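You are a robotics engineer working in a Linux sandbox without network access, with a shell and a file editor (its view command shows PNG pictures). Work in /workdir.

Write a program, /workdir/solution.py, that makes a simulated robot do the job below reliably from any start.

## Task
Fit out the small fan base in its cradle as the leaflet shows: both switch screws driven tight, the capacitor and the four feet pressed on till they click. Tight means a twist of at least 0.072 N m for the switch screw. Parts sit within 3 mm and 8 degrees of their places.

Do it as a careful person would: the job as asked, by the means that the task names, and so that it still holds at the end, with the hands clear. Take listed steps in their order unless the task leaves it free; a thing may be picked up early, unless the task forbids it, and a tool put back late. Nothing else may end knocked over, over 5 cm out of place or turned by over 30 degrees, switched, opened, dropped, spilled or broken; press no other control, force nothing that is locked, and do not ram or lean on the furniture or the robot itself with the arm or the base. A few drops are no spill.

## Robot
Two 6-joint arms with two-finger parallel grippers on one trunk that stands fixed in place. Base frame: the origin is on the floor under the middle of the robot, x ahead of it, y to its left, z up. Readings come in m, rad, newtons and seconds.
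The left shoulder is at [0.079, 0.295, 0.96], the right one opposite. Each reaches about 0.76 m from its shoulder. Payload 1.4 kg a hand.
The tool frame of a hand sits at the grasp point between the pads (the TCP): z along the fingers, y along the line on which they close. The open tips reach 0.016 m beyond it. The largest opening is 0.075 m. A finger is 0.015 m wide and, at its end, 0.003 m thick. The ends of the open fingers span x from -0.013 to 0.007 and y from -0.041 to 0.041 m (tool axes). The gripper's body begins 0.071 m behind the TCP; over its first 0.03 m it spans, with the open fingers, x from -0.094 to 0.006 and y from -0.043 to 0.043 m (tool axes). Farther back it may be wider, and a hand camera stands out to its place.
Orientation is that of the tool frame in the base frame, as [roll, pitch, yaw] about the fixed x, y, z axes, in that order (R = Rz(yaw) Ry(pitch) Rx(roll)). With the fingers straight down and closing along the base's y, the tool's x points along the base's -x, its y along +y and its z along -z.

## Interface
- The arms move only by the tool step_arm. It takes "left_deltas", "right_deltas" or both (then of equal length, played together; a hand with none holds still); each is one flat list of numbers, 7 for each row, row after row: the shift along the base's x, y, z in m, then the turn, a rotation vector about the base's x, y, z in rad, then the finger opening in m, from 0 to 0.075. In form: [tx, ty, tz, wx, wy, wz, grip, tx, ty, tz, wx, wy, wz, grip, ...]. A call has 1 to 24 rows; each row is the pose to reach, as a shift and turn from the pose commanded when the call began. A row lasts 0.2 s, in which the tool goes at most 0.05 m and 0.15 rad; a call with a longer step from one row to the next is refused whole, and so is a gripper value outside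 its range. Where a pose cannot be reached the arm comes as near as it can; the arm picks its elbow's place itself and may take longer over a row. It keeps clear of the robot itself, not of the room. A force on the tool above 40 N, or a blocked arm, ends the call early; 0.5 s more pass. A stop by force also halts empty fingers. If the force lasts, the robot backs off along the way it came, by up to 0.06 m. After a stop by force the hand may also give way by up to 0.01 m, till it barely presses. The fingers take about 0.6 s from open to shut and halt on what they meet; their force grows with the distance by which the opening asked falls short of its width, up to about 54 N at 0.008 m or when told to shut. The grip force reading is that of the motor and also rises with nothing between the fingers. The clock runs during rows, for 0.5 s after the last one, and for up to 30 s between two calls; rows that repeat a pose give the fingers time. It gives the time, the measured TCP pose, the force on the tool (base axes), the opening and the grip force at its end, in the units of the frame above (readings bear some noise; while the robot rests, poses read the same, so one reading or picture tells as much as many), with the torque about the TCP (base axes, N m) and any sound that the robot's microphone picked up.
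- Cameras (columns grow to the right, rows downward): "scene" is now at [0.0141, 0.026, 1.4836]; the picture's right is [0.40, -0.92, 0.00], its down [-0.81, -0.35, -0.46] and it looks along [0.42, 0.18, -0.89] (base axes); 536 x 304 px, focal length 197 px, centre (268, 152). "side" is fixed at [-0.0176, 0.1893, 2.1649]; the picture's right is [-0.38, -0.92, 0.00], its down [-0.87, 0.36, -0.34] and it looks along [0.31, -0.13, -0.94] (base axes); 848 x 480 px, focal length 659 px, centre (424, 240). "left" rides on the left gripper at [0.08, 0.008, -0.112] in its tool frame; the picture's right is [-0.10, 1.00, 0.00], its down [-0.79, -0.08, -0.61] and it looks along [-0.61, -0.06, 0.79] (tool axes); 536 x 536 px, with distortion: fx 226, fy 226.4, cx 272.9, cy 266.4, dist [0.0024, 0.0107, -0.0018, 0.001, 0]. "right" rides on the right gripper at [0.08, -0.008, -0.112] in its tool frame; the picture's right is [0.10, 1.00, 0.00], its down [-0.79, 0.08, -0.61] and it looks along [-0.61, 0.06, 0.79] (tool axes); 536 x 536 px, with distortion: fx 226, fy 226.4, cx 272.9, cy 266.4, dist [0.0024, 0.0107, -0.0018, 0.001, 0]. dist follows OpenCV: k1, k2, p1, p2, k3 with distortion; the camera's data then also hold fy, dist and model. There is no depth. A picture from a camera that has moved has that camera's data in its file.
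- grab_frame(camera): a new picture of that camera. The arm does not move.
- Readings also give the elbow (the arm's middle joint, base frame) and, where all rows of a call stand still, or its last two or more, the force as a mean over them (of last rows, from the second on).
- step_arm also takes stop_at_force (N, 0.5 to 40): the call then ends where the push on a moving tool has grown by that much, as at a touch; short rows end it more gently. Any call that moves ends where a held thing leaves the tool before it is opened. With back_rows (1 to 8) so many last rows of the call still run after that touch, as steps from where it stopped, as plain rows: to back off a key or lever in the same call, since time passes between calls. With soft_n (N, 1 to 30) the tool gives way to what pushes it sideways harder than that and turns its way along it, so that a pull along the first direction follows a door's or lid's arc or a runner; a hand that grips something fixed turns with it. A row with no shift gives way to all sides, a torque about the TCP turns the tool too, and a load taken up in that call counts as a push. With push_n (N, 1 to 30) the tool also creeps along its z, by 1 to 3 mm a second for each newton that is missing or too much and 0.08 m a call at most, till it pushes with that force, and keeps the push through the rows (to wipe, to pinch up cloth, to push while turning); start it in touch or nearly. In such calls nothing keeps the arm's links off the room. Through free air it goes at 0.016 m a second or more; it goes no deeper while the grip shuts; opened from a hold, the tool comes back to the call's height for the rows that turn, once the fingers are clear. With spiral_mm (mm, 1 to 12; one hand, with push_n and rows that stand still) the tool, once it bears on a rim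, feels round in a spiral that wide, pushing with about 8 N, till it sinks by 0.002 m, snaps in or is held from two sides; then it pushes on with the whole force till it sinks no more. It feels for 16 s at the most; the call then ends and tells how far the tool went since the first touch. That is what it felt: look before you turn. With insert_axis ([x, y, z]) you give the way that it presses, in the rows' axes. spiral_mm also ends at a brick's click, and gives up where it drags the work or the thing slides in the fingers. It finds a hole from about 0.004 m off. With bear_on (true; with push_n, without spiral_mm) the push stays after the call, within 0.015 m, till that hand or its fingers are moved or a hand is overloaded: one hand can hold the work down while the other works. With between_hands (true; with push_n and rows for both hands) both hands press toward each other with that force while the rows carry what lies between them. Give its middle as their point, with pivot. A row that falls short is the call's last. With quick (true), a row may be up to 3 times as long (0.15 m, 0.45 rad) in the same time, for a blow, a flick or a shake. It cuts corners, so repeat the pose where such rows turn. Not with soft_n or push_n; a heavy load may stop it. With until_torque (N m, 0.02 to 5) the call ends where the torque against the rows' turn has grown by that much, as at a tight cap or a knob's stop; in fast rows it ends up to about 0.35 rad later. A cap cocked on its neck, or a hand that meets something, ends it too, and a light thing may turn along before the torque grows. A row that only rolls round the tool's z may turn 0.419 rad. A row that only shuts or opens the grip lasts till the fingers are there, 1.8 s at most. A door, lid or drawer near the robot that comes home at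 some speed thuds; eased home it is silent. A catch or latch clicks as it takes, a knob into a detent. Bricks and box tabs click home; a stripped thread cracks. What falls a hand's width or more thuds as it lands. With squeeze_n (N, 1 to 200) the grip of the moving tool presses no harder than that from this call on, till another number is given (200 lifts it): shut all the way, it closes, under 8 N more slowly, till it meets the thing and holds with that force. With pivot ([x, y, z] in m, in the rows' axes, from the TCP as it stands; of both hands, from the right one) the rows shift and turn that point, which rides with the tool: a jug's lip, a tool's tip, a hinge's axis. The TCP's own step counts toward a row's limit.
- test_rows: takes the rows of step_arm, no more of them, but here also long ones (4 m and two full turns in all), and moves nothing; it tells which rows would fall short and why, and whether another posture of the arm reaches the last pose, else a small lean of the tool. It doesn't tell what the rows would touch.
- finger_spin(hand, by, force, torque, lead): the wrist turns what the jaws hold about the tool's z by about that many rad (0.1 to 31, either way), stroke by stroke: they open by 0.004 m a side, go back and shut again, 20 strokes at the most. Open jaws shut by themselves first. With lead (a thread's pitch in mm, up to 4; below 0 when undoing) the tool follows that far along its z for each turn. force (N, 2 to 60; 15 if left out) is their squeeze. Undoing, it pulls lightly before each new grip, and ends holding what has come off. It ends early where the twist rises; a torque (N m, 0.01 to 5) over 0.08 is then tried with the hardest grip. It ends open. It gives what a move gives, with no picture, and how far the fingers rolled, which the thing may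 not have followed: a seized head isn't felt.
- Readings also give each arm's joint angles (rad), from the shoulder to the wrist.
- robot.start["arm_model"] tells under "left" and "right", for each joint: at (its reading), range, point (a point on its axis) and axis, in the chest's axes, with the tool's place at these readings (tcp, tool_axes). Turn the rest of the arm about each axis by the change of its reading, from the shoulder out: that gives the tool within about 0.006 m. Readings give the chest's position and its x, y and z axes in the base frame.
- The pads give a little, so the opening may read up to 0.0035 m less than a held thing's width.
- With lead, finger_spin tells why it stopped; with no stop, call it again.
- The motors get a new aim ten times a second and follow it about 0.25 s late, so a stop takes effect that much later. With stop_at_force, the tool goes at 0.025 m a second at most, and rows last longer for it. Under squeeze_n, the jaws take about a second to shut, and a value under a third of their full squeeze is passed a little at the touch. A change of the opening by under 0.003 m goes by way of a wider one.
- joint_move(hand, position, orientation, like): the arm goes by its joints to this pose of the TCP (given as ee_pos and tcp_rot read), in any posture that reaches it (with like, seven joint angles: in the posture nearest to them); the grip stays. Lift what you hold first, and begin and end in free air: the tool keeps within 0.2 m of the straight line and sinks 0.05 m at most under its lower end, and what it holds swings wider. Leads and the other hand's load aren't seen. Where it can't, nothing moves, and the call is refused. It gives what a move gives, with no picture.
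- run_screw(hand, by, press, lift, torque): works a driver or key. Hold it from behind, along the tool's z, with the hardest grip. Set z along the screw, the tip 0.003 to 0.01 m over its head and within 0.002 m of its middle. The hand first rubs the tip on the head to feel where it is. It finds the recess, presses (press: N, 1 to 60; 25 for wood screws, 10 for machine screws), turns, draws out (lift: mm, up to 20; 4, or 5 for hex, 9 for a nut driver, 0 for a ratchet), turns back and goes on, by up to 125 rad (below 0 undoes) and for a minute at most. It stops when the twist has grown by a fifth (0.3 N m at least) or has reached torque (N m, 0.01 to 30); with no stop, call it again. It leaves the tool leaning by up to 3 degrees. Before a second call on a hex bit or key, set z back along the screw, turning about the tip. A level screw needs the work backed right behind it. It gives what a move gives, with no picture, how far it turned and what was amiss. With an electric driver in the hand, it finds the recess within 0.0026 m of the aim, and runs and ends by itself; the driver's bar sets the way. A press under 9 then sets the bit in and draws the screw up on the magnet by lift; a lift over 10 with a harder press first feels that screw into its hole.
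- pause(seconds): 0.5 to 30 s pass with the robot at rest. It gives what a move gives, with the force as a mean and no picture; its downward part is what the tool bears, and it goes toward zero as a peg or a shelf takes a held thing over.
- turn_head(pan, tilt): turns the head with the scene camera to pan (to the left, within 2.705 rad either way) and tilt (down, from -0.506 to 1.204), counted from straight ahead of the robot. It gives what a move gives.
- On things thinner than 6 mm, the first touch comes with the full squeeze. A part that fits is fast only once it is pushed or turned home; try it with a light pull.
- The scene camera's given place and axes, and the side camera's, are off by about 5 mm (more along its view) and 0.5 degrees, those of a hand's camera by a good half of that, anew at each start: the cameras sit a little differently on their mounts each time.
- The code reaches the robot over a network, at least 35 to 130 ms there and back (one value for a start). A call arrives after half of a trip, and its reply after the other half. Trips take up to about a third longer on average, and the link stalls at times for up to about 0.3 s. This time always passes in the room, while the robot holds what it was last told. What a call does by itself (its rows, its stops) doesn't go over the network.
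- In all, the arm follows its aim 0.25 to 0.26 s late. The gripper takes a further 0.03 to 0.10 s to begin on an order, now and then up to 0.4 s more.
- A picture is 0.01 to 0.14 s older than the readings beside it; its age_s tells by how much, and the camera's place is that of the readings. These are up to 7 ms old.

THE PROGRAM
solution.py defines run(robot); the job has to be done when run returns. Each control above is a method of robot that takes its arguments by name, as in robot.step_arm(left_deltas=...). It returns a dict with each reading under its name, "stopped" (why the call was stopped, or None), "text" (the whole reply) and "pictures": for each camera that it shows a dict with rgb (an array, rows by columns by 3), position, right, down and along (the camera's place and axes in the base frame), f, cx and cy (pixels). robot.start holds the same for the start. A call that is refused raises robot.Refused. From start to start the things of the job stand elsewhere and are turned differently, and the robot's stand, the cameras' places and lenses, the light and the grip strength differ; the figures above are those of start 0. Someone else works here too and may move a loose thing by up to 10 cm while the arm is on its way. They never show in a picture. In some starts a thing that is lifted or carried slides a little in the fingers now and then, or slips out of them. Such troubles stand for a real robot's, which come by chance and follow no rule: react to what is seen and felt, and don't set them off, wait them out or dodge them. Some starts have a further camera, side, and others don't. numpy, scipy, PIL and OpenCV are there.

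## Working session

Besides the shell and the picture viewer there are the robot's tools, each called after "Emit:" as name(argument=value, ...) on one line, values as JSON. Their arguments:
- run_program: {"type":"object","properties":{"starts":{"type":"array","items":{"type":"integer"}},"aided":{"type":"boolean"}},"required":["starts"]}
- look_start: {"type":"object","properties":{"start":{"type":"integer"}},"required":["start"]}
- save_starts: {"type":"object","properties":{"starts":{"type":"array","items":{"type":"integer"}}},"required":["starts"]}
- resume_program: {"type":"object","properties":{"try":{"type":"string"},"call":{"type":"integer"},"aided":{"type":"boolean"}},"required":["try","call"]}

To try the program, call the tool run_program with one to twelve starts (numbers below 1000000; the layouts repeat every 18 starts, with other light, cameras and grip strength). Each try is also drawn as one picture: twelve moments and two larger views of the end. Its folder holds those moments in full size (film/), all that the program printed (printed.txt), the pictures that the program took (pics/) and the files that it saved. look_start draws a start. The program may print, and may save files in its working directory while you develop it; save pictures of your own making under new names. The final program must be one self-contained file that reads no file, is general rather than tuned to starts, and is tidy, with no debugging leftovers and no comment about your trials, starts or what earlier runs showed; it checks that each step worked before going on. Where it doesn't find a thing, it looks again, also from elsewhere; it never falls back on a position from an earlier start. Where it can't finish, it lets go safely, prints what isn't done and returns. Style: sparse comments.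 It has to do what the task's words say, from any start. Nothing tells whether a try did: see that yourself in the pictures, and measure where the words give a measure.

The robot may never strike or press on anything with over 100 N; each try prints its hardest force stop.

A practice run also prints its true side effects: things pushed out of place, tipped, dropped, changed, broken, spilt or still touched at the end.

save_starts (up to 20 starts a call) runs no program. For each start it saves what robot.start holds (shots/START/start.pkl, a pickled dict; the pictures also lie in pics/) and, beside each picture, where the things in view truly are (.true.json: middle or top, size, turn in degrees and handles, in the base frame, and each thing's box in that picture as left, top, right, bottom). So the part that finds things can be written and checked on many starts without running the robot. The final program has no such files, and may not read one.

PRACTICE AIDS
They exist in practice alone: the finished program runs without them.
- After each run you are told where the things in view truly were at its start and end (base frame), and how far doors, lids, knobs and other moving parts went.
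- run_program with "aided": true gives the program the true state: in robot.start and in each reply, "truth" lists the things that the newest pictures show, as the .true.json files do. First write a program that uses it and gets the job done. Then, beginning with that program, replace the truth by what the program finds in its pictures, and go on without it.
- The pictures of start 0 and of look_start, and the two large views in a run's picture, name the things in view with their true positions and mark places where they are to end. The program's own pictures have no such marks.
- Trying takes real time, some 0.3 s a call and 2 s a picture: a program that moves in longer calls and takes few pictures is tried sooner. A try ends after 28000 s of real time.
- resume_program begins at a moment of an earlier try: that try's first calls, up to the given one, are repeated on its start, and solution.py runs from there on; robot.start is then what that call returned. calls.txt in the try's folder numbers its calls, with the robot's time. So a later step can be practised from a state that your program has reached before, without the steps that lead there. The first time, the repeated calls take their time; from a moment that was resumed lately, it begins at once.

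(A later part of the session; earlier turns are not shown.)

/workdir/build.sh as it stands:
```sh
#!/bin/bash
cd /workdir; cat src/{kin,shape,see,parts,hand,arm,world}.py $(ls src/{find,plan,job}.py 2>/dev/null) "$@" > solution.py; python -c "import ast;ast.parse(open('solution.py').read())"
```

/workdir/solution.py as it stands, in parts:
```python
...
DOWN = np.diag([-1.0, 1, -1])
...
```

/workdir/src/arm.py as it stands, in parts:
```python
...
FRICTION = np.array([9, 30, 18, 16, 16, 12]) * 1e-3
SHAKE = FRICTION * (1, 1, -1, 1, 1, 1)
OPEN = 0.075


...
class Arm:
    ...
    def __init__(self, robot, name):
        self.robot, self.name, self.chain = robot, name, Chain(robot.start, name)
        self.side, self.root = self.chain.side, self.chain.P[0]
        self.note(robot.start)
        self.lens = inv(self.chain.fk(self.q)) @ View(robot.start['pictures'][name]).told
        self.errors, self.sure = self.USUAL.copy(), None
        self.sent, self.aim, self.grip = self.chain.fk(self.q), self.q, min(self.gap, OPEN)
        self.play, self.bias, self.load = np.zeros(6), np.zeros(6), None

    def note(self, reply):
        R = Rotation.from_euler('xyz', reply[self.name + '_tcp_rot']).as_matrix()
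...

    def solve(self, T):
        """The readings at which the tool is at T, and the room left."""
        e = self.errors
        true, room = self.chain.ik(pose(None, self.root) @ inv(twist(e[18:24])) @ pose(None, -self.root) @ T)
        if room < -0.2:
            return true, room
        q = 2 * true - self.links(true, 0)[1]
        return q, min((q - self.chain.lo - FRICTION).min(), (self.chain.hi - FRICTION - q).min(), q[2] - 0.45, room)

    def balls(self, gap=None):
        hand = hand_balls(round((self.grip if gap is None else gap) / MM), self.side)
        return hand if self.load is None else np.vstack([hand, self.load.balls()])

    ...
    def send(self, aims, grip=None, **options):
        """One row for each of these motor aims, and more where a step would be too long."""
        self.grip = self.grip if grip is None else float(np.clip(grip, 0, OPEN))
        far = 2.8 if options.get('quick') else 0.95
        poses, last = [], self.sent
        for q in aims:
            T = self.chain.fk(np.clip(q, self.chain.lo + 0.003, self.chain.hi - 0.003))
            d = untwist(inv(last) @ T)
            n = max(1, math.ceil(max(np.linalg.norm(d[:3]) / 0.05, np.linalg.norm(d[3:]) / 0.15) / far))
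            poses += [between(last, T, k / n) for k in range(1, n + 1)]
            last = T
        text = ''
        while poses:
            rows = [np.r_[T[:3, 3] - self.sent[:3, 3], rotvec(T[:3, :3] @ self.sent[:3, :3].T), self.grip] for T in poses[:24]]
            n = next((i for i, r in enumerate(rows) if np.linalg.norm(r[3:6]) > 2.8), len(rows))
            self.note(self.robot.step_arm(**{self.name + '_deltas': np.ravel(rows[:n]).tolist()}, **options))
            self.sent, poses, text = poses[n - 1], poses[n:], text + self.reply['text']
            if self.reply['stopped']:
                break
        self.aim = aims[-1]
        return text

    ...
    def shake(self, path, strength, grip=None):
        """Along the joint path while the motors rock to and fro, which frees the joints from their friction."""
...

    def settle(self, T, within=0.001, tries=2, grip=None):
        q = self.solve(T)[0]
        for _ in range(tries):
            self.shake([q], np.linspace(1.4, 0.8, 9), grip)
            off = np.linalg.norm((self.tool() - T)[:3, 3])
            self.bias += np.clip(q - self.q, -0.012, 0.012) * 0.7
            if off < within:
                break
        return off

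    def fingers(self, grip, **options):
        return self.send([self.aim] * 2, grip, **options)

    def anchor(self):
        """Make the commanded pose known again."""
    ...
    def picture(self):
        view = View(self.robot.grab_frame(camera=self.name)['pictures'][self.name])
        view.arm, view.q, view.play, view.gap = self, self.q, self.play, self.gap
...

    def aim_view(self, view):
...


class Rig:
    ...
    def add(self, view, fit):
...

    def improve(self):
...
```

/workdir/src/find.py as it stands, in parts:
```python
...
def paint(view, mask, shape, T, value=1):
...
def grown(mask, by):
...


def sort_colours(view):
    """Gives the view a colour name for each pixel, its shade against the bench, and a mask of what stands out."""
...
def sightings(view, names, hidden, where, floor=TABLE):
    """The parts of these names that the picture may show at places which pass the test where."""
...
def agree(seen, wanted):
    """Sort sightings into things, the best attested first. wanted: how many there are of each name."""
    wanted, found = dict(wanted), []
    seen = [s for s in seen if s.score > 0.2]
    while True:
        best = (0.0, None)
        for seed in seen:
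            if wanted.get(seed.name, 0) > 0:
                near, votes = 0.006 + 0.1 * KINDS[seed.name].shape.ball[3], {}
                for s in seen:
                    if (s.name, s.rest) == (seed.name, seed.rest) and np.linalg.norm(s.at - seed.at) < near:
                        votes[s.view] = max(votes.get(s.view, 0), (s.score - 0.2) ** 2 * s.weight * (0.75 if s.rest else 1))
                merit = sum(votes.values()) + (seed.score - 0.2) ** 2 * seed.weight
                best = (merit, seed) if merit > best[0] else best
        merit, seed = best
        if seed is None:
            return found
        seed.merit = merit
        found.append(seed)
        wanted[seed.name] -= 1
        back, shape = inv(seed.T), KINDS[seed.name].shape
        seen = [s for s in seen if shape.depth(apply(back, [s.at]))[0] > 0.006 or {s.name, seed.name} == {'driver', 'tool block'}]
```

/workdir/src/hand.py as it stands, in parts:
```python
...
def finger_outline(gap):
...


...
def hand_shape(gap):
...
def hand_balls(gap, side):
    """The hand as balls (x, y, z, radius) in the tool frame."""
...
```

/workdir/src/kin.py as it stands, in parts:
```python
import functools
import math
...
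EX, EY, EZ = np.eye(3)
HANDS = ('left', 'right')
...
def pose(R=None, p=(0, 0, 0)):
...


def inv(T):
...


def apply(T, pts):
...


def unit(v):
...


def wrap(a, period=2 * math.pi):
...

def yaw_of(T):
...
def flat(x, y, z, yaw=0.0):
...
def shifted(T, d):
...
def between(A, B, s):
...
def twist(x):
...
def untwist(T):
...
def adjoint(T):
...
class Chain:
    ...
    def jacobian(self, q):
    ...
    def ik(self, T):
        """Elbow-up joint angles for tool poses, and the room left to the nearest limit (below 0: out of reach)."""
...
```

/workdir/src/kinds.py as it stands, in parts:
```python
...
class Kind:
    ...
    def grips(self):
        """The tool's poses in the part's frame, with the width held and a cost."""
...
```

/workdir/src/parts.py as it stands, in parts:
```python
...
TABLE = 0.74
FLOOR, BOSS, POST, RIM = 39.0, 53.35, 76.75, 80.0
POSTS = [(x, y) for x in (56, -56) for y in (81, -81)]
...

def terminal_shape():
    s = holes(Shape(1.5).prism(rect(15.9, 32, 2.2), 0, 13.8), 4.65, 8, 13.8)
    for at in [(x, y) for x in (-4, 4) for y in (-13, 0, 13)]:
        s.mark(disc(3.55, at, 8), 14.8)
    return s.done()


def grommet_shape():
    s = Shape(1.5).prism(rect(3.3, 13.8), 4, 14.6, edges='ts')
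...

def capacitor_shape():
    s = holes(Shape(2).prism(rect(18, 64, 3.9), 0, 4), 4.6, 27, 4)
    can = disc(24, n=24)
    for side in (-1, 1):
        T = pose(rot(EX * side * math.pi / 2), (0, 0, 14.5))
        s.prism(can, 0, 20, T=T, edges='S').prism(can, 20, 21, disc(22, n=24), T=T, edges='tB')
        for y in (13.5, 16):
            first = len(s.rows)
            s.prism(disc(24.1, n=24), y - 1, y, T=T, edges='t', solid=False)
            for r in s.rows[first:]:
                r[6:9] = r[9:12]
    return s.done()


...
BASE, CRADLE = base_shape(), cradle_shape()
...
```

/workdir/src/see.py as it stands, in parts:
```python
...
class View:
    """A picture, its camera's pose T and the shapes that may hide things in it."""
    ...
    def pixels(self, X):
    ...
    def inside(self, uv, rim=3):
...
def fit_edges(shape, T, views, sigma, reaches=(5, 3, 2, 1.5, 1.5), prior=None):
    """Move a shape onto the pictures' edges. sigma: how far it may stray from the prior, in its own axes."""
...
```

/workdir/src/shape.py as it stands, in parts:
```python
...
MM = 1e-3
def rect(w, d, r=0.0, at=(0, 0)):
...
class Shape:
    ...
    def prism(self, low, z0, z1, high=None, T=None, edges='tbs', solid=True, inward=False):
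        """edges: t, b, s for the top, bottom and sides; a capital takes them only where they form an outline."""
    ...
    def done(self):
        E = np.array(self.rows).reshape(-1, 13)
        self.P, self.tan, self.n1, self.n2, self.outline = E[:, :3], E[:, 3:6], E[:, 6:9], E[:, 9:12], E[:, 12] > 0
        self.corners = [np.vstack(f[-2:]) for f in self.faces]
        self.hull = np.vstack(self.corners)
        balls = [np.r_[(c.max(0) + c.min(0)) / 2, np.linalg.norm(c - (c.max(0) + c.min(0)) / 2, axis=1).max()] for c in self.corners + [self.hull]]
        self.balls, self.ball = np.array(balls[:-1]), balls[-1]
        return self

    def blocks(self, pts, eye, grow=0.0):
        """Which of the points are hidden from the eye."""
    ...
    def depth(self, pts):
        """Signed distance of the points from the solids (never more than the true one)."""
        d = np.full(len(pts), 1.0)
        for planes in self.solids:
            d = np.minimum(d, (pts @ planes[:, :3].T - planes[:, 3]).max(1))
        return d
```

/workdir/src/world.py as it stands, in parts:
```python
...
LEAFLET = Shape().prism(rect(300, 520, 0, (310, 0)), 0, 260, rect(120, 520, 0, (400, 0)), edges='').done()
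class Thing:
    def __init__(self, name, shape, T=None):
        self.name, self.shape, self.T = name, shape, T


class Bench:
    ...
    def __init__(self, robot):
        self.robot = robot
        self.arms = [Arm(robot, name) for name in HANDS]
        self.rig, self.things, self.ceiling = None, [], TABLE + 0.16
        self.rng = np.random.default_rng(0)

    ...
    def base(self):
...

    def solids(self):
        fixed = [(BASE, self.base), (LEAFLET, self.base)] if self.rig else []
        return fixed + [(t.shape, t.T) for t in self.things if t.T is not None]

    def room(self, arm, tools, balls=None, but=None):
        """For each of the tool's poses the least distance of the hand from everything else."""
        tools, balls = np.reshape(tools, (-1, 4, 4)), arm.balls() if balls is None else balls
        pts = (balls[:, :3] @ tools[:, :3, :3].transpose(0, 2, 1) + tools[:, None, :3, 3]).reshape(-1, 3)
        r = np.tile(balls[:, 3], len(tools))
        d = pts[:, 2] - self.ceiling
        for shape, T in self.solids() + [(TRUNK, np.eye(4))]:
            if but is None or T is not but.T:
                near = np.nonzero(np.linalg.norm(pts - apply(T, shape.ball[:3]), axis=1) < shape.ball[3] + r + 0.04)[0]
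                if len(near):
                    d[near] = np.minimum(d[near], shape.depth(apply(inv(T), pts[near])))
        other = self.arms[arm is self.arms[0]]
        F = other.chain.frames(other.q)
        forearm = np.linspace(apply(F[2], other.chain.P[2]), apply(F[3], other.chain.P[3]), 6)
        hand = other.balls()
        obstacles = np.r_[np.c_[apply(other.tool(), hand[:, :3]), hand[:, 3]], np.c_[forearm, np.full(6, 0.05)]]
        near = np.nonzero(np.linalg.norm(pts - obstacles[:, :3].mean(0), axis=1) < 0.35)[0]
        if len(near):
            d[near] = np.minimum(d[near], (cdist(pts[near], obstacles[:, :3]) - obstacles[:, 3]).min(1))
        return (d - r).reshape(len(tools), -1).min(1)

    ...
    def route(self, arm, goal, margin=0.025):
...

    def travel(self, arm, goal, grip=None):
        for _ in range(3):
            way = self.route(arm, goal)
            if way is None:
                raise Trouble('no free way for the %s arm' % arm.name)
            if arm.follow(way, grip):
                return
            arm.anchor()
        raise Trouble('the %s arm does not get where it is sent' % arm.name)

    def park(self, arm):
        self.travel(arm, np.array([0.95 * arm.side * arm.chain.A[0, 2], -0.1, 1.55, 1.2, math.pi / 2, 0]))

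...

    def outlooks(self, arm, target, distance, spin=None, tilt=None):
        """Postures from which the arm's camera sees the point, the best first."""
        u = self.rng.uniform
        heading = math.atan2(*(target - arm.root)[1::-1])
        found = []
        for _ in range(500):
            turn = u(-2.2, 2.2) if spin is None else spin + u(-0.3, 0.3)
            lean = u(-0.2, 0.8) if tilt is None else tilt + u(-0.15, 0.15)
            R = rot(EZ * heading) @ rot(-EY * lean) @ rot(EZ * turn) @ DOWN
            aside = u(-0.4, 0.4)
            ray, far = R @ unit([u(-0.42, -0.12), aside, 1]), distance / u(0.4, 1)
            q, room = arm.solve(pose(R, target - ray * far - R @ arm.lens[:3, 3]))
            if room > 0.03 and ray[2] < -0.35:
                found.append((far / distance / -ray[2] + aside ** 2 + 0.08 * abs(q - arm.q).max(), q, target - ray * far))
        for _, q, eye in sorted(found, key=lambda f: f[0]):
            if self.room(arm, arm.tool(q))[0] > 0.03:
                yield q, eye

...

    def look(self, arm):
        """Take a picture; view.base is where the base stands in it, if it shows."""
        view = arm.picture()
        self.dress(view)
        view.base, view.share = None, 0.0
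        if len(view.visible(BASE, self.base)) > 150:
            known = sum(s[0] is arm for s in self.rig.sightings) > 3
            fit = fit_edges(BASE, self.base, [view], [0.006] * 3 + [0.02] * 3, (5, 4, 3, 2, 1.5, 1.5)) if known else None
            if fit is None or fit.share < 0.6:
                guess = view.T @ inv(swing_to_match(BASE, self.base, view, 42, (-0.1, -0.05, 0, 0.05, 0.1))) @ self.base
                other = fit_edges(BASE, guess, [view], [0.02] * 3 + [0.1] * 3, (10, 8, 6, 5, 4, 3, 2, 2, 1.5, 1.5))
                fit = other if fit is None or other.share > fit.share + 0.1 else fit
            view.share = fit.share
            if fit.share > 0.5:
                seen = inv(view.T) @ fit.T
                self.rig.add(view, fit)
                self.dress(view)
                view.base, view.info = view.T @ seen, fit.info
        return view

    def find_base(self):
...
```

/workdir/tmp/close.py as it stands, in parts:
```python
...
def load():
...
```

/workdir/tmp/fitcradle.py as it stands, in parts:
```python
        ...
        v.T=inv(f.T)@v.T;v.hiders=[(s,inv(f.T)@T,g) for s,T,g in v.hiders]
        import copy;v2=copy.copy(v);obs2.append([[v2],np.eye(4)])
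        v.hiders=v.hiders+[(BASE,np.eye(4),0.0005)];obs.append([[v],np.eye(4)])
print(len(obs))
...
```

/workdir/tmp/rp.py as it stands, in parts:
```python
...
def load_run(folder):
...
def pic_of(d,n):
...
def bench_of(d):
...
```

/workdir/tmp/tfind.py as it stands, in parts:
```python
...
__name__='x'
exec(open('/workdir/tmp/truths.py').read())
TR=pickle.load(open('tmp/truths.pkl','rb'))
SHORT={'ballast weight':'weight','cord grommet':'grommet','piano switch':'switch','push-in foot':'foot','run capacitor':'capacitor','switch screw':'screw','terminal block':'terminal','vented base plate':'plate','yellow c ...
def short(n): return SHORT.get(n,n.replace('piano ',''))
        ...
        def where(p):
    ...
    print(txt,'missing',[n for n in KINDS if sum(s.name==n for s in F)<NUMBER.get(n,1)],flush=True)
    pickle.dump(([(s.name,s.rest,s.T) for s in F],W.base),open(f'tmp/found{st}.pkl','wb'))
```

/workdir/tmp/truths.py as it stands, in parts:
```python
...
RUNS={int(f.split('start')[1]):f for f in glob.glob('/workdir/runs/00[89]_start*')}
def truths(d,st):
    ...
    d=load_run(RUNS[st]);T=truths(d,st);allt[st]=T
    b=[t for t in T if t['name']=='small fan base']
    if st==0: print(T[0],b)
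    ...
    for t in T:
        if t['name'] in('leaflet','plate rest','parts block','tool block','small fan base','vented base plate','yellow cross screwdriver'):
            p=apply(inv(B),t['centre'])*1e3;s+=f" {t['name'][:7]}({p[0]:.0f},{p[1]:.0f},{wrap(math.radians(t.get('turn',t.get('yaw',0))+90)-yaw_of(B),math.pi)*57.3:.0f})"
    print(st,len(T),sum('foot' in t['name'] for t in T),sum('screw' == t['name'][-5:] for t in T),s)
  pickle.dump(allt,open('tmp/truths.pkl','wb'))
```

```bash
cd /workdir && python - <<'E'
s=open('src/arm.py').read()
s=s.replace("""self.play, self.bias, self.load = np.zeros(6), np.zeros(6), None
""","""self.play, self.bias, self.load = np.zeros(6), np.zeros(6), None
        self.tint = np.array([0.12, -0.23])
""")
s=s.replace('''    def solve(self, T):
        """The readings at which the tool is at T, and the room left."""
        e = self.errors
        true, room = self.chain.ik(pose(None, self.root) @ inv(twist(e[18:24])) @ pose(None, -self.root) @ T)
        if room < -0.2:
            return true, room
        q = 2 * true - self.links(true, 0)[1]
        return q, min((q - self.chain.lo - FRICTION).min(), (self.chain.hi - FRICTION - q).min(), q[2] - 0.45, room)
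''','''    def reach(self, tools):
        """For the tool's poses the true joint angles, and the room left to the limits."""
        true, room = self.chain.ik(pose(None, self.root) @ inv(twist(self.errors[18:24])) @ pose(None, -self.root) @ tools)
        q = true - self.errors[:6]
        limits = np.minimum(q - np.maximum(self.chain.lo + FRICTION, LOWEST), np.minimum(self.chain.hi - FRICTION, HIGHEST) - q)
        return true, np.minimum(limits.min(-1), np.where(room < 0, room, 9))

    def solve(self, T):
        """The readings at which the tool is at T, and the room left."""
        true, room = self.reach(T)
        return 2 * true - self.links(true, 0)[1], room

    def measure_mount(self, views):
        """The fingers in the pictures tell how the camera sits on the hand."""
        bare = [copy.copy(v) for v in views]
        for v in bare:
            v.T, v.hiders = self.lens, []
        fit = fit_edges([finger_outline(v.gap / MM) for v in bare], np.eye(4), bare, Arm.SPREAD[24:], (12, 10, 8, 6, 4, 3, 2, 1.5, 1.5))
        if fit.share > 0.5:
            blur = 9 * np.linalg.inv(fit.info + np.eye(6) * 1e2) + np.diag([0.25e-3] * 3 + [1e-3] * 3) ** 2
            A = adjoint(self.lens)
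            self.sure = untwist(inv(self.lens) @ inv(fit.T) @ self.lens), A.T @ np.linalg.inv(blur) @ A
''')
s=s.replace("OPEN = 0.075\n","STIFFNESS = np.array([80, 80, 80, 40, 10, 10.0])\nLOWEST, HIGHEST = np.array([-9, -9, 0.42, -9, -9, -9]), np.array([9, 9, 2.55, 9, 9, 9])\nOPEN = 0.075\n")
s=s.replace("np.clip(q, self.chain.lo + 0.003, self.chain.hi - 0.003)","np.clip(q, np.maximum(self.chain.lo + 0.003, LOWEST - 0.13), self.chain.hi - 0.003)")
s=s.replace("return hand if self.load is None else np.vstack([hand, self.load.balls()])","""if self.load is None:
            return hand
        pts = apply(self.load.held, self.load.shape.skin)
        return np.vstack([hand, np.c_[pts, np.zeros(len(pts))]])""")
a=s.index("    def settle(self");b=s.index("    def fingers(self")
s=s[:a]+'''    def glide(self, T, grip=None, learn=True):
        """A short, exact move."""
        q = self.solve(T)[0]
        way = [self.solve(between(self.tool(), T, s))[0] for s in (0.5, 1)]
        n = int(np.clip(np.linalg.norm((self.tool() - T)[:3, 3]) / 0.007, 0, 4))
        self.shake([(self.q + way[0]) / 2, way[0], q] + [q] * 3 if n else [q], np.r_[[1.3] * n, np.linspace(1.4, 0.8, 7)], grip)
        if learn:
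            self.bias += np.clip(q - self.q, -0.012, 0.012) * 0.6
        return np.linalg.norm((self.tool() - T)[:3, 3])

    def pushing(self, q, force, at=None):
        """The motor aim that presses with this force while the joints stay at q."""
        lever = np.zeros(3) if at is None else at - self.tool(q)[:3, 3]
        return q + self.chain.jacobian(q).T @ np.r_[force, np.cross(lever, force)] / STIFFNESS

'''+s[b:]
open('src/arm.py','w').write(s)
s=open('src/kin.py').read()
s=s.replace("import functools","import copy\nimport functools")
open('src/kin.py','w').write(s)
s=open('src/shape.py').read()
s=s.replace("""        self.balls, self.ball = np.array(balls[:-1]), balls[-1]
""","""        self.balls, self.ball = np.array(balls[:-1]), balls[-1]
        pts = np.vstack([self.hull, self.P])
        self.skin = pts[np.unique(np.round(pts / max(0.004, self.ball[3] / 7)), axis=0, return_index=True)[1]]
""")
s=s.replace('''        d = np.full(len(pts), 1.0)
        for planes in self.solids:
            d = np.minimum(d, (pts @ planes[:, :3].T - planes[:, 3]).max(1))
        return d''','''        low, high = self.hull.min(0), self.hull.max(0)
        d = np.linalg.norm(np.maximum(np.maximum(low - pts, pts - high), 0), axis=1)
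        near = d < 0.03
        close = pts[near].T
        d[near] = np.min([(planes[:, :3] @ close - planes[:, 3:]).max(0) for planes in self.solids], 0)
        return d''')
open('src/shape.py','w').write(s)
s=open('src/parts.py').read()
s=s.replace('''    return s.done()


BASE, CRADLE''','''    for x, y, apart, top in ((18, -47, 27, 48), (6, 8, 8, 49), (18, 55, 12, 52), (-34, 0, 50.5, 62)):
        for k in (-1, 1):
            s.prism(rect(4, 4, 0, (x, y + k * apart)), FLOOR, top, edges='')
    return s.done()


BASE, CRADLE''')
open('src/parts.py','w').write(s)

s=open('src/world.py').read()
s=s.replace('''    def __init__(self, name, shape, T=None):
        self.name, self.shape, self.T = name, shape, T
''','''    """T: its pose while it lies somewhere. held: its pose in the tool frame while a hand has it."""

    def __init__(self, name, T=None):
        self.name, self.kind, self.shape = name, KINDS[name], KINDS[name].shape
        self.T, self.held, self.rest, self.fitted = T, None, 0, False

    @property
    def at(self):
        return apply(self.T, self.kind.middle)
''')
s=s.replace("self.rig, self.things, self.ceiling = None, [], TABLE + 0.16","self.rig, self.things, self.ceiling, self.clutter = None, [], TABLE + 0.16, None")
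s=s.replace("fixed = [(BASE, self.base), (LEAFLET, self.base)] if self.rig else []","fixed = [(shape, self.base) for shape in (BASE, CRADLE, LEAFLET)] if self.rig else []")
s=s.replace("""        other = self.arms[arm is self.arms[0]]
        F =""","""        if self.clutter is not None:
            d = np.minimum(d, self.clutter.distance(pts))
        if alone:
            return (d - r).reshape(len(tools), -1).min(1)
        other = self.other(arm)
        F =""")
s=s.replace("def room(self, arm, tools, balls=None, but=None):","def room(self, arm, tools, balls=None, but=None, alone=False):")
s=s.replace("""    def solids(self):""","""    def other(self, arm):
        return self.arms[arm is self.arms[0]]

    def solids(self):""")
s=s.replace("""            way = self.route(arm, goal)
            if way is None:
                raise""","""            way = self.route(arm, goal)
            if way is None and may_clear:
                self.park(self.other(arm))
                way = self.route(arm, goal)
            if way is None:
                raise""")
s=s.replace("def travel(self, arm, goal, grip=None):","def travel(self, arm, goal, grip=None, may_clear=True):")
s=s.replace("math.pi / 2, 0]))","math.pi / 2, 0]), may_clear=False)")
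a=s.index("    def outlooks(");b=s.index("    def look(self")
s=s[:a]+'''    def outlooks(self, arm, target, distance, spin=None, tilt=None, merit=None):
        """Postures from which the arm's camera sees the point, the best first."""
        n, u = 2500, self.rng.uniform
        heading = math.atan2(*(target - arm.root)[1::-1]) + u(-0.5, 0.5, n) * (spin is None)
        turn = u(-2.2, 2.2, n) if spin is None else spin + u(-0.3, 0.3, n)
        lean = u(-0.3, 1.0, n) if tilt is None else tilt + u(-0.15, 0.15, n)
        R = Rotation.from_euler('ZYZ', np.c_[heading, -lean, turn]).as_matrix() @ DOWN
        aside, far = u(-0.4, 0.4, n), distance / u(0.4, 1, n)
        ray = np.einsum('nij,nj->ni', R, np.c_[u(-0.42, -0.12, n), aside, np.ones(n)])
        ray /= np.linalg.norm(ray, axis=1)[:, None]
        eyes, tools = target - ray * far[:, None], np.tile(np.eye(4), (n, 1, 1))
        tools[:, :3, :3], tools[:, :3, 3] = R, eyes - R @ arm.lens[:3, 3]
        q, room = arm.reach(tools)
        ok = np.nonzero((room > 0.05) & (ray[:, 2] < -0.3))[0]
        cost = far / distance / (-ray[:, 2] if merit is None else 1) + aside ** 2 + 0.08 * abs(q - arm.q).max(1)
        ok = ok[np.argsort(cost[ok])][:400]
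        if len(ok):
            ok = ok[self.room(arm, tools[ok]) > 0.03][:100]
        if merit is not None:
            ok = sorted(ok, key=lambda k: -merit(eyes[k]) / (1 + aside[k] ** 2))
        return [arm.solve(tools[k])[0] for k in ok[:12]]

    def face(self, arm, target, distance, **how):
        for q in self.outlooks(arm, np.asarray(target), distance, **how):
            if self.route(arm, q) is not None:
                self.travel(arm, q)
                return True
        return False

    def look_at(self, arm, target, distance, **how):
        return self.look(arm) if self.face(arm, target, distance, **how) else None

    def dress(self, view):
        view.arm.aim_view(view)
        view.hiders += [(t.shape, t.T, 0.0008) for t in self.things if t.T is not None]
        other = self.other(view.arm)
        view.hiders.append((hand_shape(round(view.beside[1] / MM)), view.beside[0], 0.003))
        for arm, tool in ((view.arm, view.tool), (other, view.beside[0])):
            if arm.load:
                view.hiders.append((arm.load.shape, tool @ arm.load.held, 0.002))

'''+s[b:]
s=s.replace("""    def look(self, arm):""","""    def look(self, arm, learn=True):""")
s=s.replace("""        view = arm.picture()
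        self.dress(view)""","""        view = arm.picture()
        view.beside = self.other(arm).tool(), self.other(arm).gap
        self.dress(view)""")
s=s.replace("""                seen = inv(view.T) @ fit.T
                self.rig.add(view, fit)
                self.dress(view)
""","""                seen = inv(view.T) @ fit.T
                if learn:
                    self.rig.add(view, fit)
                    self.dress(view)
""")
open('src/world.py','w').write(s)
E
cat >> src/find.py <<'E'


class Clutter:
    """The space taken by whatever else stands on the bench, carved out of the pictures."""
    STEP, LOW, CELLS = 0.005, np.array([-0.32, -0.56, 0.003]), (104, 200, 20)

    def __init__(self, base, views):
        self.back = inv(base)
        pts = apply(base, np.indices(self.CELLS).reshape(3, -1).T * self.STEP + self.LOW)
        empty, filled = np.zeros(len(pts), bool), np.zeros(len(pts), int)
        low = np.nonzero(pts[:, 2] < TABLE + 0.052)[0]
        for view, known in views:
            X = apply(inv(view.T), pts[low])
            uv = view.pixels(X)
            ok = view.inside(uv) & (X[:, 2] > 0.02) & (np.linalg.norm(X, axis=1) < 0.5)
            x, y = np.round(uv[ok]).astype(int).T
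            odd = cv2.morphologyEx((view.odd & (view.colour != MAT)).astype(np.uint8), cv2.MORPH_OPEN, np.ones((3, 3))) > 0
            empty[low[ok]] |= ~grown(odd | known, 2)[y, x]
            filled[low[ok]] += (odd & ~known)[y, x]
            low = low[~empty[low]]
        solid = ((filled > 1) & ~empty).reshape(self.CELLS)
        solid = ndimage.binary_opening(solid, np.ones((2, 2, 1)))
        self.field = ndimage.distance_transform_edt(~solid).astype(np.float32) * self.STEP - 0.002

    def distance(self, pts):
        cell = (apply(self.back, pts) - self.LOW) / self.STEP
        return ndimage.map_coordinates(self.field, cell.T, order=1, mode='nearest') + np.maximum(cell[:, 2] - self.CELLS[2], 0) * self.STEP


def screened(bench, view, things=()):
    """The pixels in which the robot, the fixtures or these things may stand."""
    if not hasattr(view, 'odd'):
        sort_colours(view)
    mask = np.zeros(view.odd.shape, np.uint8)
    paint(view, mask, hand_shape(round(view.gap / MM)), view.tool)
    paint(view, mask, hand_shape(round(view.beside[1] / MM)), view.beside[0])
    rest = paint(view, paint(view, mask * 0, BASE, bench.base), CRADLE, bench.base)
    for thing in things:
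        paint(view, rest, thing.shape, thing.T)
    leaflet = grown(paint(view, mask * 0, LEAFLET, bench.base), 2) & ~np.isin(view.colour, (YELLOW, WOOD, BENCH))
    return grown(mask, 4) | grown(rest & (view.odd if not things else 1), 3 if things else 1) | leaflet


def on_bench(bench, view):
    def test(p):
        x, y, _ = apply(inv(bench.base), p)
        return -0.33 < x < 0.3 and -0.55 < y < 0.42 and np.linalg.norm(p - view.T[:3, 3]) < 0.5
    return test


def survey(bench):
    """Calibrate both arms on the base, and find every part."""
    views = []
    for arm in bench.arms:
        arm.anchor()
        bench.park(arm)
    bench.find_base()
    for arm in bench.arms:
        own = []
        for spin, tilt, grip in ((0, 0.2, OPEN), (1.3, 0.2, 0.05), (-1.3, 0.2, 0.03), (0, 0.7, OPEN)):
            arm.grip = grip
            own.append(bench.look_at(arm, apply(bench.base, (0, 0, 0.06)), 0.24, spin=spin, tilt=tilt))
        spots = [(-0.16, 0.22), (-0.17, 0), (0.12, 0.06), (0.01, 0.28), (0.12, -0.12)] if arm.side > 0 else \
            [(-0.17, -0.12), (-0.14, -0.32), (0.1, -0.3), (0.1, -0.14)]
        own += [bench.look_at(arm, apply(bench.base, (*spot, 0)), 0.24) for spot in spots]
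        own = [view for view in own if view is not None]
        arm.measure_mount(own)
        views += own
        bench.park(arm)
    for _ in range(3):
        bench.rig.improve()
    seen = []
    for view in views:
        bench.dress(view)
        view.hiders += [(BASE, bench.base, 0), (CRADLE, bench.base, 0)]
        seen += sightings(view, list(KINDS), screened(bench, view), on_bench(bench, view))
    for s in agree(seen, {name: NUMBER.get(name, 1) for name in KINDS}):
        bench.things.append(Thing(s.name, s.T))
        bench.things[-1].rest = s.rest
    bench.clutter = Clutter(bench.base, [(view, screened(bench, view, bench.things)) for view in views])
    bench.ceiling = TABLE
E
cat > src/plan.py <<'E'


# ---------------------------------------------------------------- choosing grips

def grip_costs(bench, arm, thing, T, slack, only=None):
    """For each grip of the thing at the pose T the least cost of having the hand there, and the tool's pose for it."""
    G, width, _ = thing.kind.grips
    tools = T @ thing.kind.turns[:, None] @ G
    cost = np.full(tools.shape[:2], np.inf)
    ok = (abs(tools[..., 2, 1]) < 0.125) & (tools[..., 2, 2] < 0.05) & (True if only is None else only)
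    room = np.zeros(ok.shape)
    room[ok] = arm.reach(tools[ok])[1]
    for w in np.unique(width):
        some = (room > 0.01) & (width == w)
        if some.any():
            hand = tools[some]
            clear = bench.room(arm, hand, hand_balls(round((w + slack) / MM), arm.side), but=thing, alone=True)
            eye = hand[:, :3, :3] @ unit(arm.lens[:3, 3])
            cost[some] = np.where(clear < 0.001, np.inf, (np.arccos(-hand[:, 2, 2]) / 0.9) ** 2 + (1 - eye[:, 2]) + 30 * hand[:, 2, 1] ** 2
                                  + 1.5 * np.maximum(0, 1 - room[some] / 0.25) ** 2 + 1.5 * np.maximum(0, 1 - clear / 0.004) ** 2)
    best = cost.argmin(0)
    return cost.min(0), tools[best, np.arange(len(G))]


def seat_costs(bench, arm, thing, seat):
    """As grip_costs for the part in its seat; where the fingers have no room there, they may let go a little above it."""
    best = None
    for drop in np.linspace(0, seat.drop, 4 if seat.drop else 1):
        cost, tools = grip_costs(bench, arm, thing, shifted(bench.base @ seat.T, EZ * drop), 0.005)
        cost = cost + drop * 120
        if best is None:
            best = [cost, tools, np.zeros(len(cost))]
        else:
            better = cost < best[0]
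            best[0][better], best[1][better], best[2][better] = cost[better], tools[better], drop
    return best


def spare_spots(bench, thing):
    """Free places on the bench within easy reach of the left arm, of the right arm and of both."""
    grid = apply(bench.base, [(x, y, 0.004) for x in np.arange(bench.front, 0.1, 0.01) for y in np.arange(-0.42, 0.3, 0.01)])
    ball = np.zeros((1, 4))
    saved, bench.ceiling = bench.ceiling, 0
    free = bench.room(None, [pose(None, p) for p in grid], ball, but=thing, alone=True) - thing.shape.ball[3]
    bench.ceiling = saved
    cramped = 3 * np.maximum(0, 0.03 - free) + 10 * (free < 0.008)
    away = [np.linalg.norm(grid[:, :2] - arm.root[:2], axis=1) for arm in bench.arms]
    scores = [abs(away[0] - 0.38), abs(away[1] - 0.38), np.maximum(*away)]
    return [grid[k] for k in {(score + cramped).argmin() for score in scores} if free[k] > 0.008]


class Move:
    """One arm takes the thing by a grip and brings the tool to a pose; the thing lies in the rest, or is in its seat if that is None."""

    def __init__(self, cost, arm, grip, take, put, rest, drop=0.0):
        self.cost, self.arm, self.grip, self.take, self.put, self.rest, self.drop = cost, arm, grip, take, put, rest, drop


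def next_move(bench, thing, seat):
    """The first move of the cheapest way to the seat, which may lead over up to three spare places."""
    own = thing.kind.grips[2]
    here = [grip_costs(bench, arm, thing, thing.T, 0.009) for arm in bench.arms]
    there = [seat_costs(bench, arm, thing, seat) for arm in bench.arms]
    start, goal = np.array([h[0] for h in here]) + own, np.array([t[0] for t in there])
    a, g = np.unravel_index((start + goal).argmin(), start.shape)
    best = Move((start + goal)[a, g], bench.arms[a], g, here[a][1][g], there[a][1][g], None, there[a][2][g])
    if best.cost > 6 and np.isfinite(start).any():
        stops = []
        for spot in spare_spots(bench, thing):
            for index, rest in enumerate(thing.kind.rests[:None if thing.rest else 1]):
                period = 2 * math.pi / (len(thing.kind.turns) if abs(rest[2, 2]) > 0.99 else 1)
                for yaw in np.arange(0, period - 1e-6, math.pi / 6):
                    both = [grip_costs(bench, arm, thing, flat(spot[0], spot[1], TABLE, yaw) @ rest, 0.009) for arm in bench.arms]
                    stops.append((np.array([b[0] for b in both]), [b[1] for b in both], index))
        costs = np.array([s[0].ravel() for s in stops]).reshape(len(stops), start.size)
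        fare = np.tile(own, 2) + 1.5
        onward = (costs + goal.ravel() + fare).min(1)
        links = np.array([(costs + row + fare).min(1) for row in costs]).reshape(len(stops), len(stops))
        for _ in range(2 if stops else 0):
            onward = np.minimum(onward, (links + onward).min(1))
        total = costs + start.ravel() + onward[:, None]
        if stops and total.min() < best.cost:
            k, a, g = np.unravel_index(total.argmin(), (len(stops),) + start.shape)
            best = Move(total.min(), bench.arms[a], g, here[a][1][g], stops[k][1][a][g], stops[k][2])
    best.dbg = start.min(1), goal.min(1)
    return best if np.isfinite(best.cost) else None


class Seat:
    """A part's place in the base. depth: how far it goes down after it first meets something. drop: how high it may be let go."""

    def __init__(self, name, x, y, z, depth, drop=0.0, push=0.0):
        self.name, self.T, self.depth, self.drop, self.push = name, flat(x * MM, y * MM, z * MM), depth * MM, drop * MM, push


SEATS = ([Seat(colour + ' key', -34, y, FLOOR - 12.5, 12.5, 4) for colour, y in (('red', 33), ('white', 11), ('yellow', -11), ('blue', -33))]
         + [Seat('switch', -34, 0, BOSS, 8.6)] + [Seat('screw', -34, y, BOSS - 4, 7) for y in (61, -61)]
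         + [Seat('capacitor', 18, -47, FLOOR, 9, push=25), Seat('terminal', 6, 8, FLOOR, 10, 3), Seat('weight', 18, 55, FLOOR, 13, 3),
            Seat('grommet', 73.65, 0, 62.4, 17.6, 10), Seat('plate', 0, 0, POST, 3.2)]
         + [Seat('foot', x, y, RIM - 11.5, 11.5, push=25) for x, y in POSTS])
E
sed -i 's/hand,arm,world/hand,kinds,arm,world/; s/{find,plan,job}/{find,plan,handle,screw,job}/' build.sh
cat > tmp/replay.py <<'E'
import os;os.environ['SRC']='kin shape see parts hand kinds arm world find plan'
__name__='x'
exec(open('/workdir/tmp/truths.py').read())
TR=pickle.load(open('tmp/truths.pkl','rb'))
SHORT={'ballast weight':'weight','cord grommet':'grommet','piano switch':'switch','push-in foot':'foot','run capacitor':'capacitor','switch screw':'screw','terminal block':'terminal','vented base plate':'plate','yellow cross screwdriver':'driver'}
def short(n): return SHORT.get(n,n.replace('piano ',''))
def true_base(st):
    t=[t for t in TR[st] if t['name']=='small fan base'][0];return flat(t['centre'][0],t['centre'][1],TABLE,math.radians(t['yaw']+90))
def true_bench(st):
    """bench with things from the truth and clutter from the pictures"""
    d=load_run(RUNS[st]);W=bench_of(d);M=W.base@inv(true_base(st));views=[]
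    F=pickle.load(open(f'tmp/found{st}.pkl','rb'))[0]
    for t in TR[st]:
        n=short(t['name'])
        if n in KINDS:
            k=KINDS[n];r={58:1,90:2,180:3,78:1}.get(t['tilt'],0);c=apply(M,t['centre'])
            th=Thing(n,flat(c[0],c[1],TABLE,math.radians(t['yaw']+90)+yaw_of(M))@k.rests[r]);th.rest=r;W.things.append(th)
    for n,r,T in F:
        if n in('driver','tool block','parts block') and not any(t.name==n for t in W.things): W.things.append(Thing(n,T))
    for l in d['log']:
        v=View(pic_of(d,l['call']));v.arm=W.arms[HANDS.index(l['arm'])];v.q,v.play,v.gap=l['q'],l['play'],l['gap'];v.beside=(flat(0,0,3),0.075);W.dress(v);views.append(v)
    W.clutter=Clutter(W.base,[(v,screened(W,v,W.things)) for v in views]);W.ceiling=TABLE
    W.front=min(apply(inv(W.base),t.at)[0] for t in W.things)
    return W
E
cat > tmp/tplan.py <<'E'
exec(open('/workdir/tmp/replay.py').read())
for st in map(int,sys.argv[1:]):
    t0=time.time();W=true_bench(st);txt=f'{st}:';
    cv2.imwrite(f'tmp/clut{st}.png',(255-((W.clutter.field<0).sum(2)*25).clip(0,255)).astype(np.uint8)[::-1,::-1])
    for seat in SEATS:
        L=[t for t in W.things if t.name==seat.name and not t.fitted]
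        if not L: txt+=f' NO {seat.name}';continue
        th=min(L,key=lambda t:np.linalg.norm(t.at-apply(W.base,seat.T[:3,3])));way=''
        for k in range(5):
            m=next_move(W,th,seat)
            if m is None: way+='FAIL'+str((np.hypot(*(th.at-W.arms[0].root)[:2])).round(2))+'/'+str((np.hypot(*(th.at-W.arms[1].root)[:2])).round(2));break
            tl=lambda T:round(math.degrees(math.acos(-T[2,2])))
            way+=f"{m.arm.name[0].upper()}{tl(m.take)}>{tl(m.put)}"+(f'd{m.drop*1e3:.0f}' if m.drop else '')+(f'({m.cost:.0f})' if m.cost>6 and k==0 else '')
            th.T=m.put@inv(th.kind.grips[0][m.grip]);th.rest=m.rest
            if m.rest is None: break
        th.T=W.base@seat.T;th.fitted=True;txt+=f' {seat.name[:3]}:{way}'
    print(txt,round(time.time()-t0),flush=True)
E
(python tmp/tplan.py 0 1 2 3 4 5 6 7 8 & python tmp/tplan.py 9 10 11 12 13 14 15 16 17; wait) 2>&1 | sort -n
```

```text
0: red:L8>8 whi:L8>8 yel:L8>8 blu:L8>8 swi:L8>8 scr:R40>40L0>0 scr:FAIL0.69/0.71 cap:L24>24 ter:L8>8 wei:R8>8L8>8d1 gro:L32>32d10 pla:L8>8 foo:R40>40L32>32 foo:FAIL0.55/0.44 foo:L24>24 foo:L16>16 11
1: red:L8>8 whi:L8>8 yel:FAIL0.51/0.76 blu:L8>8 swi:L0>0 scr:L0>0 scr:L16>16 cap:R48>48 ter:R8>8L8>8 wei:L8>8d1 gro:FAIL0.6/0.82 pla:L8>8 foo:L32>32 foo:FAIL0.48/0.5 foo:L16>16 foo:R24>24 11
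2: red:L8>8 whi:L8>8 yel:L24>24 blu:L8>8 swi:L8>8 scr:L8>8 scr:L0>0 cap:L8>8 ter:L16>16 wei:L16>16 gro:L8>8 pla:L8>8 foo:L8>8 foo:L0>0 foo:L40>40 foo:L8>8 7
3: red:L8>8 whi:L8>8 yel:L8>8 blu:L8>8 swi:L8>8 scr:L32>32 scr:R16>16 cap:L16>16 ter:L24>24 wei:R32>32L0>0 gro:L24>24d10 pla:L8>8 foo:FAIL0.61/0.68 foo:R24>24L40>40 foo:L8>8 foo:R16>16 11
4: red:FAIL0.6/0.8 whi:L8>8 yel:FAIL0.63/0.68 blu:L8>8 swi:L8>8 scr:L0>0 scr:R16>16 cap:L16>16 ter:L16>16 wei:R16>16L0>0 gro:L24>24d10 pla:L8>8 foo:R40>40L16>16 foo:R32>32(7)L40>40 foo:L8>8 foo:L8>8 13
5: red:L8>8L24>24 whi:L24>24d1 yel:L32>32d3 blu:FAIL0.4/0.53 swi:L48>48 scr:L24>24 scr:R32>32 cap:R40>40 ter:FAIL0.79/0.7 wei:R40>40(7)L32>32 gro:FAIL0.53/0.7 pla:L32>32 foo:FAIL0.59/0.39 foo:FAIL0.73/0.46 foo:R8>8L8>8 foo:R16>16 12
6: red:L8>8 whi:L0>0 yel:L8>8 blu:L16>16 swi:L8>8 scr:FAIL0.6/0.72 scr:R32>32 cap:L8>8 ter:L32>32 wei:L16>16 gro:L16>16 pla:L8>8 foo:L8>8 foo:L24>24 foo:L8>8 foo:L16>16 11
7: red:L8>8 whi:L8>8 yel:L8>8 blu:L8>8 swi:L8>8 scr:L0>0 scr:L24>24 cap:L56>56 ter:L24>24 wei:FAIL0.72/0.67 gro:L40>40d10 pla:L24>24 foo:FAIL0.69/0.68 foo:FAIL0.74/0.73 foo:L8>8 foo:R34>3L27>32 9
8: red:L0>0 whi:L8>8 yel:L24>24 blu:L8>8L8>8 swi:L8>8 scr:L16>16 scr:R0>0(8)R32>48L0>0 cap:L24>24 ter:L24>24 wei:FAIL0.68/0.64 gro:L8>8(6)L32>32d10 pla:L24>24 foo:L24>24L32>32 foo:FAIL0.62/0.6 foo:L8>8 foo:R32>32 17
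9: red:L8>8 whi:L16>16 yel:FAIL0.27/0.74 blu:L8>8 swi:L16>16 scr:L0>0 scr:L0>0 cap:L8>8 ter:L0>0 wei:L0>0 gro:L8>8 pla:L8>8 foo:L8>8 foo:L8>8 foo:L8>8 foo:L8>8 7
10: red:FAIL0.53/0.57 whi:L8>8L24>24d1 yel:R8>8L24>24d1 blu:FAIL0.37/0.69 swi:L48>48(6) scr:L32>32 scr:R32>32 cap:L8>8L40>40 ter:L40>40d3 wei:FAIL0.74/0.66 gro:FAIL0.42/0.67 pla:L32>32 foo:FAIL0.61/0.56 foo:FAIL0.65/0.45 foo:L16>16 foo:R32>32 14
11: red:L24>24L8>8 whi:L8>8 yel:L8>8 blu:L8>8 swi:L8>8 scr:L0>0 scr:L8>8 cap:L8>8 ter:R8>8L8>8 wei:L40>40 gro:L24>24d10 pla:L8>8 foo:FAIL0.6/0.75 foo:L16>16 foo:L8>8 foo:R16>16 10
12: red:L8>8 whi:L0>0 yel:L16>16 blu:FAIL0.59/0.73 swi:L0>0 scr:R40>40 scr:R8>8 cap:L40>40 ter:R40>40d3 wei:L0>0 gro:L32>32d10 pla:L16>16 foo:L16>16 foo:R40>40 foo:R8>8L8>8 foo:R8>8 12
13: red:L8>8 whi:L16>16 yel:FAIL0.65/0.86 blu:L32>32 swi:L8>8 scr:FAIL0.69/0.76 scr:R40>40 cap:L32>32 ter:L24>24 wei:FAIL0.73/0.71 gro:L40>40d10 pla:L16>16L24>24 foo:FAIL0.43/0.7 foo:FAIL0.68/0.66 foo:L8>8 foo:L32>32 8
14: red:L16>16 whi:L8>8 yel:L8>8 blu:L8>8 swi:L8>8 scr:L0>0 scr:L0>0 cap:L8>8 ter:L24>24 wei:L24>24 gro:L24>24 pla:L8>8 foo:FAIL0.5/0.71 foo:L8>8 foo:L8>8 foo:R8>8 12
15: red:L8>8 whi:L8>8 yel:L0>0 blu:L8>8 swi:L0>0 scr:L0>0 scr:R32>32 cap:L32>32 ter:L16>16 wei:FAIL0.65/0.75 gro:L32>32d10 pla:L24>24 foo:L32>32 foo:FAIL0.64/0.62 foo:R40>40L8>8 foo:R32>32 13
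16: red:FAIL0.68/0.63 whi:L8>8 yel:R16>16d1 blu:L16>16 swi:L8>8 scr:L0>0 scr:FAIL0.68/0.67 cap:R16>16 ter:R32>32 wei:R24>24L8>8d1 gro:L32>32d10 pla:L16>16 foo:R16>16L16>16 foo:R32>32 foo:R32>32 foo:R8>8 11
17: red:L8>8 whi:L8>8 yel:L8>8 blu:L16>16 swi:L0>0 scr:L8>8 scr:R0>0(9)L32>48R16>16 cap:R32>32 ter:R40>40d3 wei:R32>32L16>16d3 gro:L40>40d10 pla:L24>24 foo:L32>32 foo:FAIL0.6/0.41 foo:R8>8L8>8 foo:R8>8 17
```

```bash
cd /workdir && cat > tmp/twhy.py <<'E'
exec(open('/workdir/tmp/replay.py').read())
for st in map(int,sys.argv[1:]):
    W=true_bench(st);txt=f'{st}:'
    for th in W.things:
        if not th.kind.holds: continue
        c=[grip_costs(W,a,th,th.T,0.009)[0].min() for a in W.arms]
        if min(c)>50:
            cl=W.clutter;W.clutter=None;c2=min(grip_costs(W,a,th,th.T,0.009)[0].min() for a in W.arms)
            ths=W.things;W.things=[th];c3=min(grip_costs(W,a,th,th.T,0.009)[0].min() for a in W.arms);W.things=ths;W.clutter=cl
            p=apply(inv(W.base),th.at)*1e3
            txt+=f" {th.name[:6]}({p[0]:.0f},{p[1]:.0f},y{wrap(yaw_of(th.T)-yaw_of(W.base),math.pi)*57.3:.0f}|{'/'.join('%.0f'%(100*np.hypot(*(th.at-a.root)[:2])) for a in W.arms)}){'clutter' if c2<50 else 'things' if c3<50 else ''}"
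    txt+=' || '
    for seat in SEATS:
        L=[t for t in W.things if t.name==seat.name and not t.fitted];th=L[0]
        c=[seat_costs(W,a,th,seat)[0].min() for a in W.arms]
        if min(c)>50: txt+=f' seat {seat.name}{(seat.T[:2,3]*1e3).round()}'
        th.T=W.base@seat.T;th.fitted=True
    print(txt,flush=True)
E
(python tmp/twhy.py 0 1 2 3 4 5 6 7 8 & python tmp/twhy.py 9 10 11 12 13 14 15 16 17; wait) 2>&1 | sort -n
python -c "
import cv2,numpy as np
T=[cv2.resize(np.pad(cv2.imread(f'/workdir/tmp/clut{s}.png',0),1),None,fx=1.3,fy=1.3) for s in range(18)]
cv2.imwrite('/workdir/tmp/a.png',np.vstack([np.hstack(T[i:i+6]) for i in (0,6,12)]))"
```

```text
0: screw(130,-111,y71|69/71) ||  seat foot[ 56. -81.]
1: yellow(6,132,y-26|51/76)clutter gromme(96,129,y-76|60/82) ||  seat foot[ 56. -81.]
2: || 
3: foot(103,-64,y-33|61/68) || 
4: red ke(131,112,y-86|60/80) yellow(116,-64,y-68|63/68) || 
5: termin(124,-154,y-20|79/70) ||  seat blue key[-34. -33.] seat grommet[74.  0.] seat foot[56. 81.] seat foot[ 56. -81.]
6: screw(123,-72,y74|60/72) || 
7: weight(77,-195,y88|72/67)things foot(124,-149,y15|74/73) foot(69,-154,y-34|69/68) ||  seat foot[56. 81.] seat foot[ 56. -81.]
8: weight(87,-172,y37|68/64)clutter foot(31,-159,y-13|62/60)clutter ||  seat foot[ 56. -81.]
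9: yellow(-103,-40,y-88|27/74) || 
10: red ke(-102,-48,y0|53/57)clutter weight(65,-173,y30|74/66)clutter gromme(-156,151,y-90|42/67)clutter ||  seat red key[-34.  33.] seat blue key[-34. -33.] seat foot[56. 81.] seat foot[ 56. -81.]
11: foot(121,-12,y55|60/75) || 
12: blue k(109,72,y77|59/73) || 
13: yellow(98,138,y15|65/86) weight(106,-162,y18|73/71) screw(107,-47,y-76|69/76) ||  seat foot[56. 81.] seat foot[ 56. -81.]
14: foot(103,62,y-70|50/71) || 
15: weight(120,-20,y10|65/75) ||  seat foot[ 56. -81.]
16: red ke(108,-90,y71|68/63) screw(137,-51,y-11|68/67) || 
17: ||  seat foot[ 56. -81.]
```

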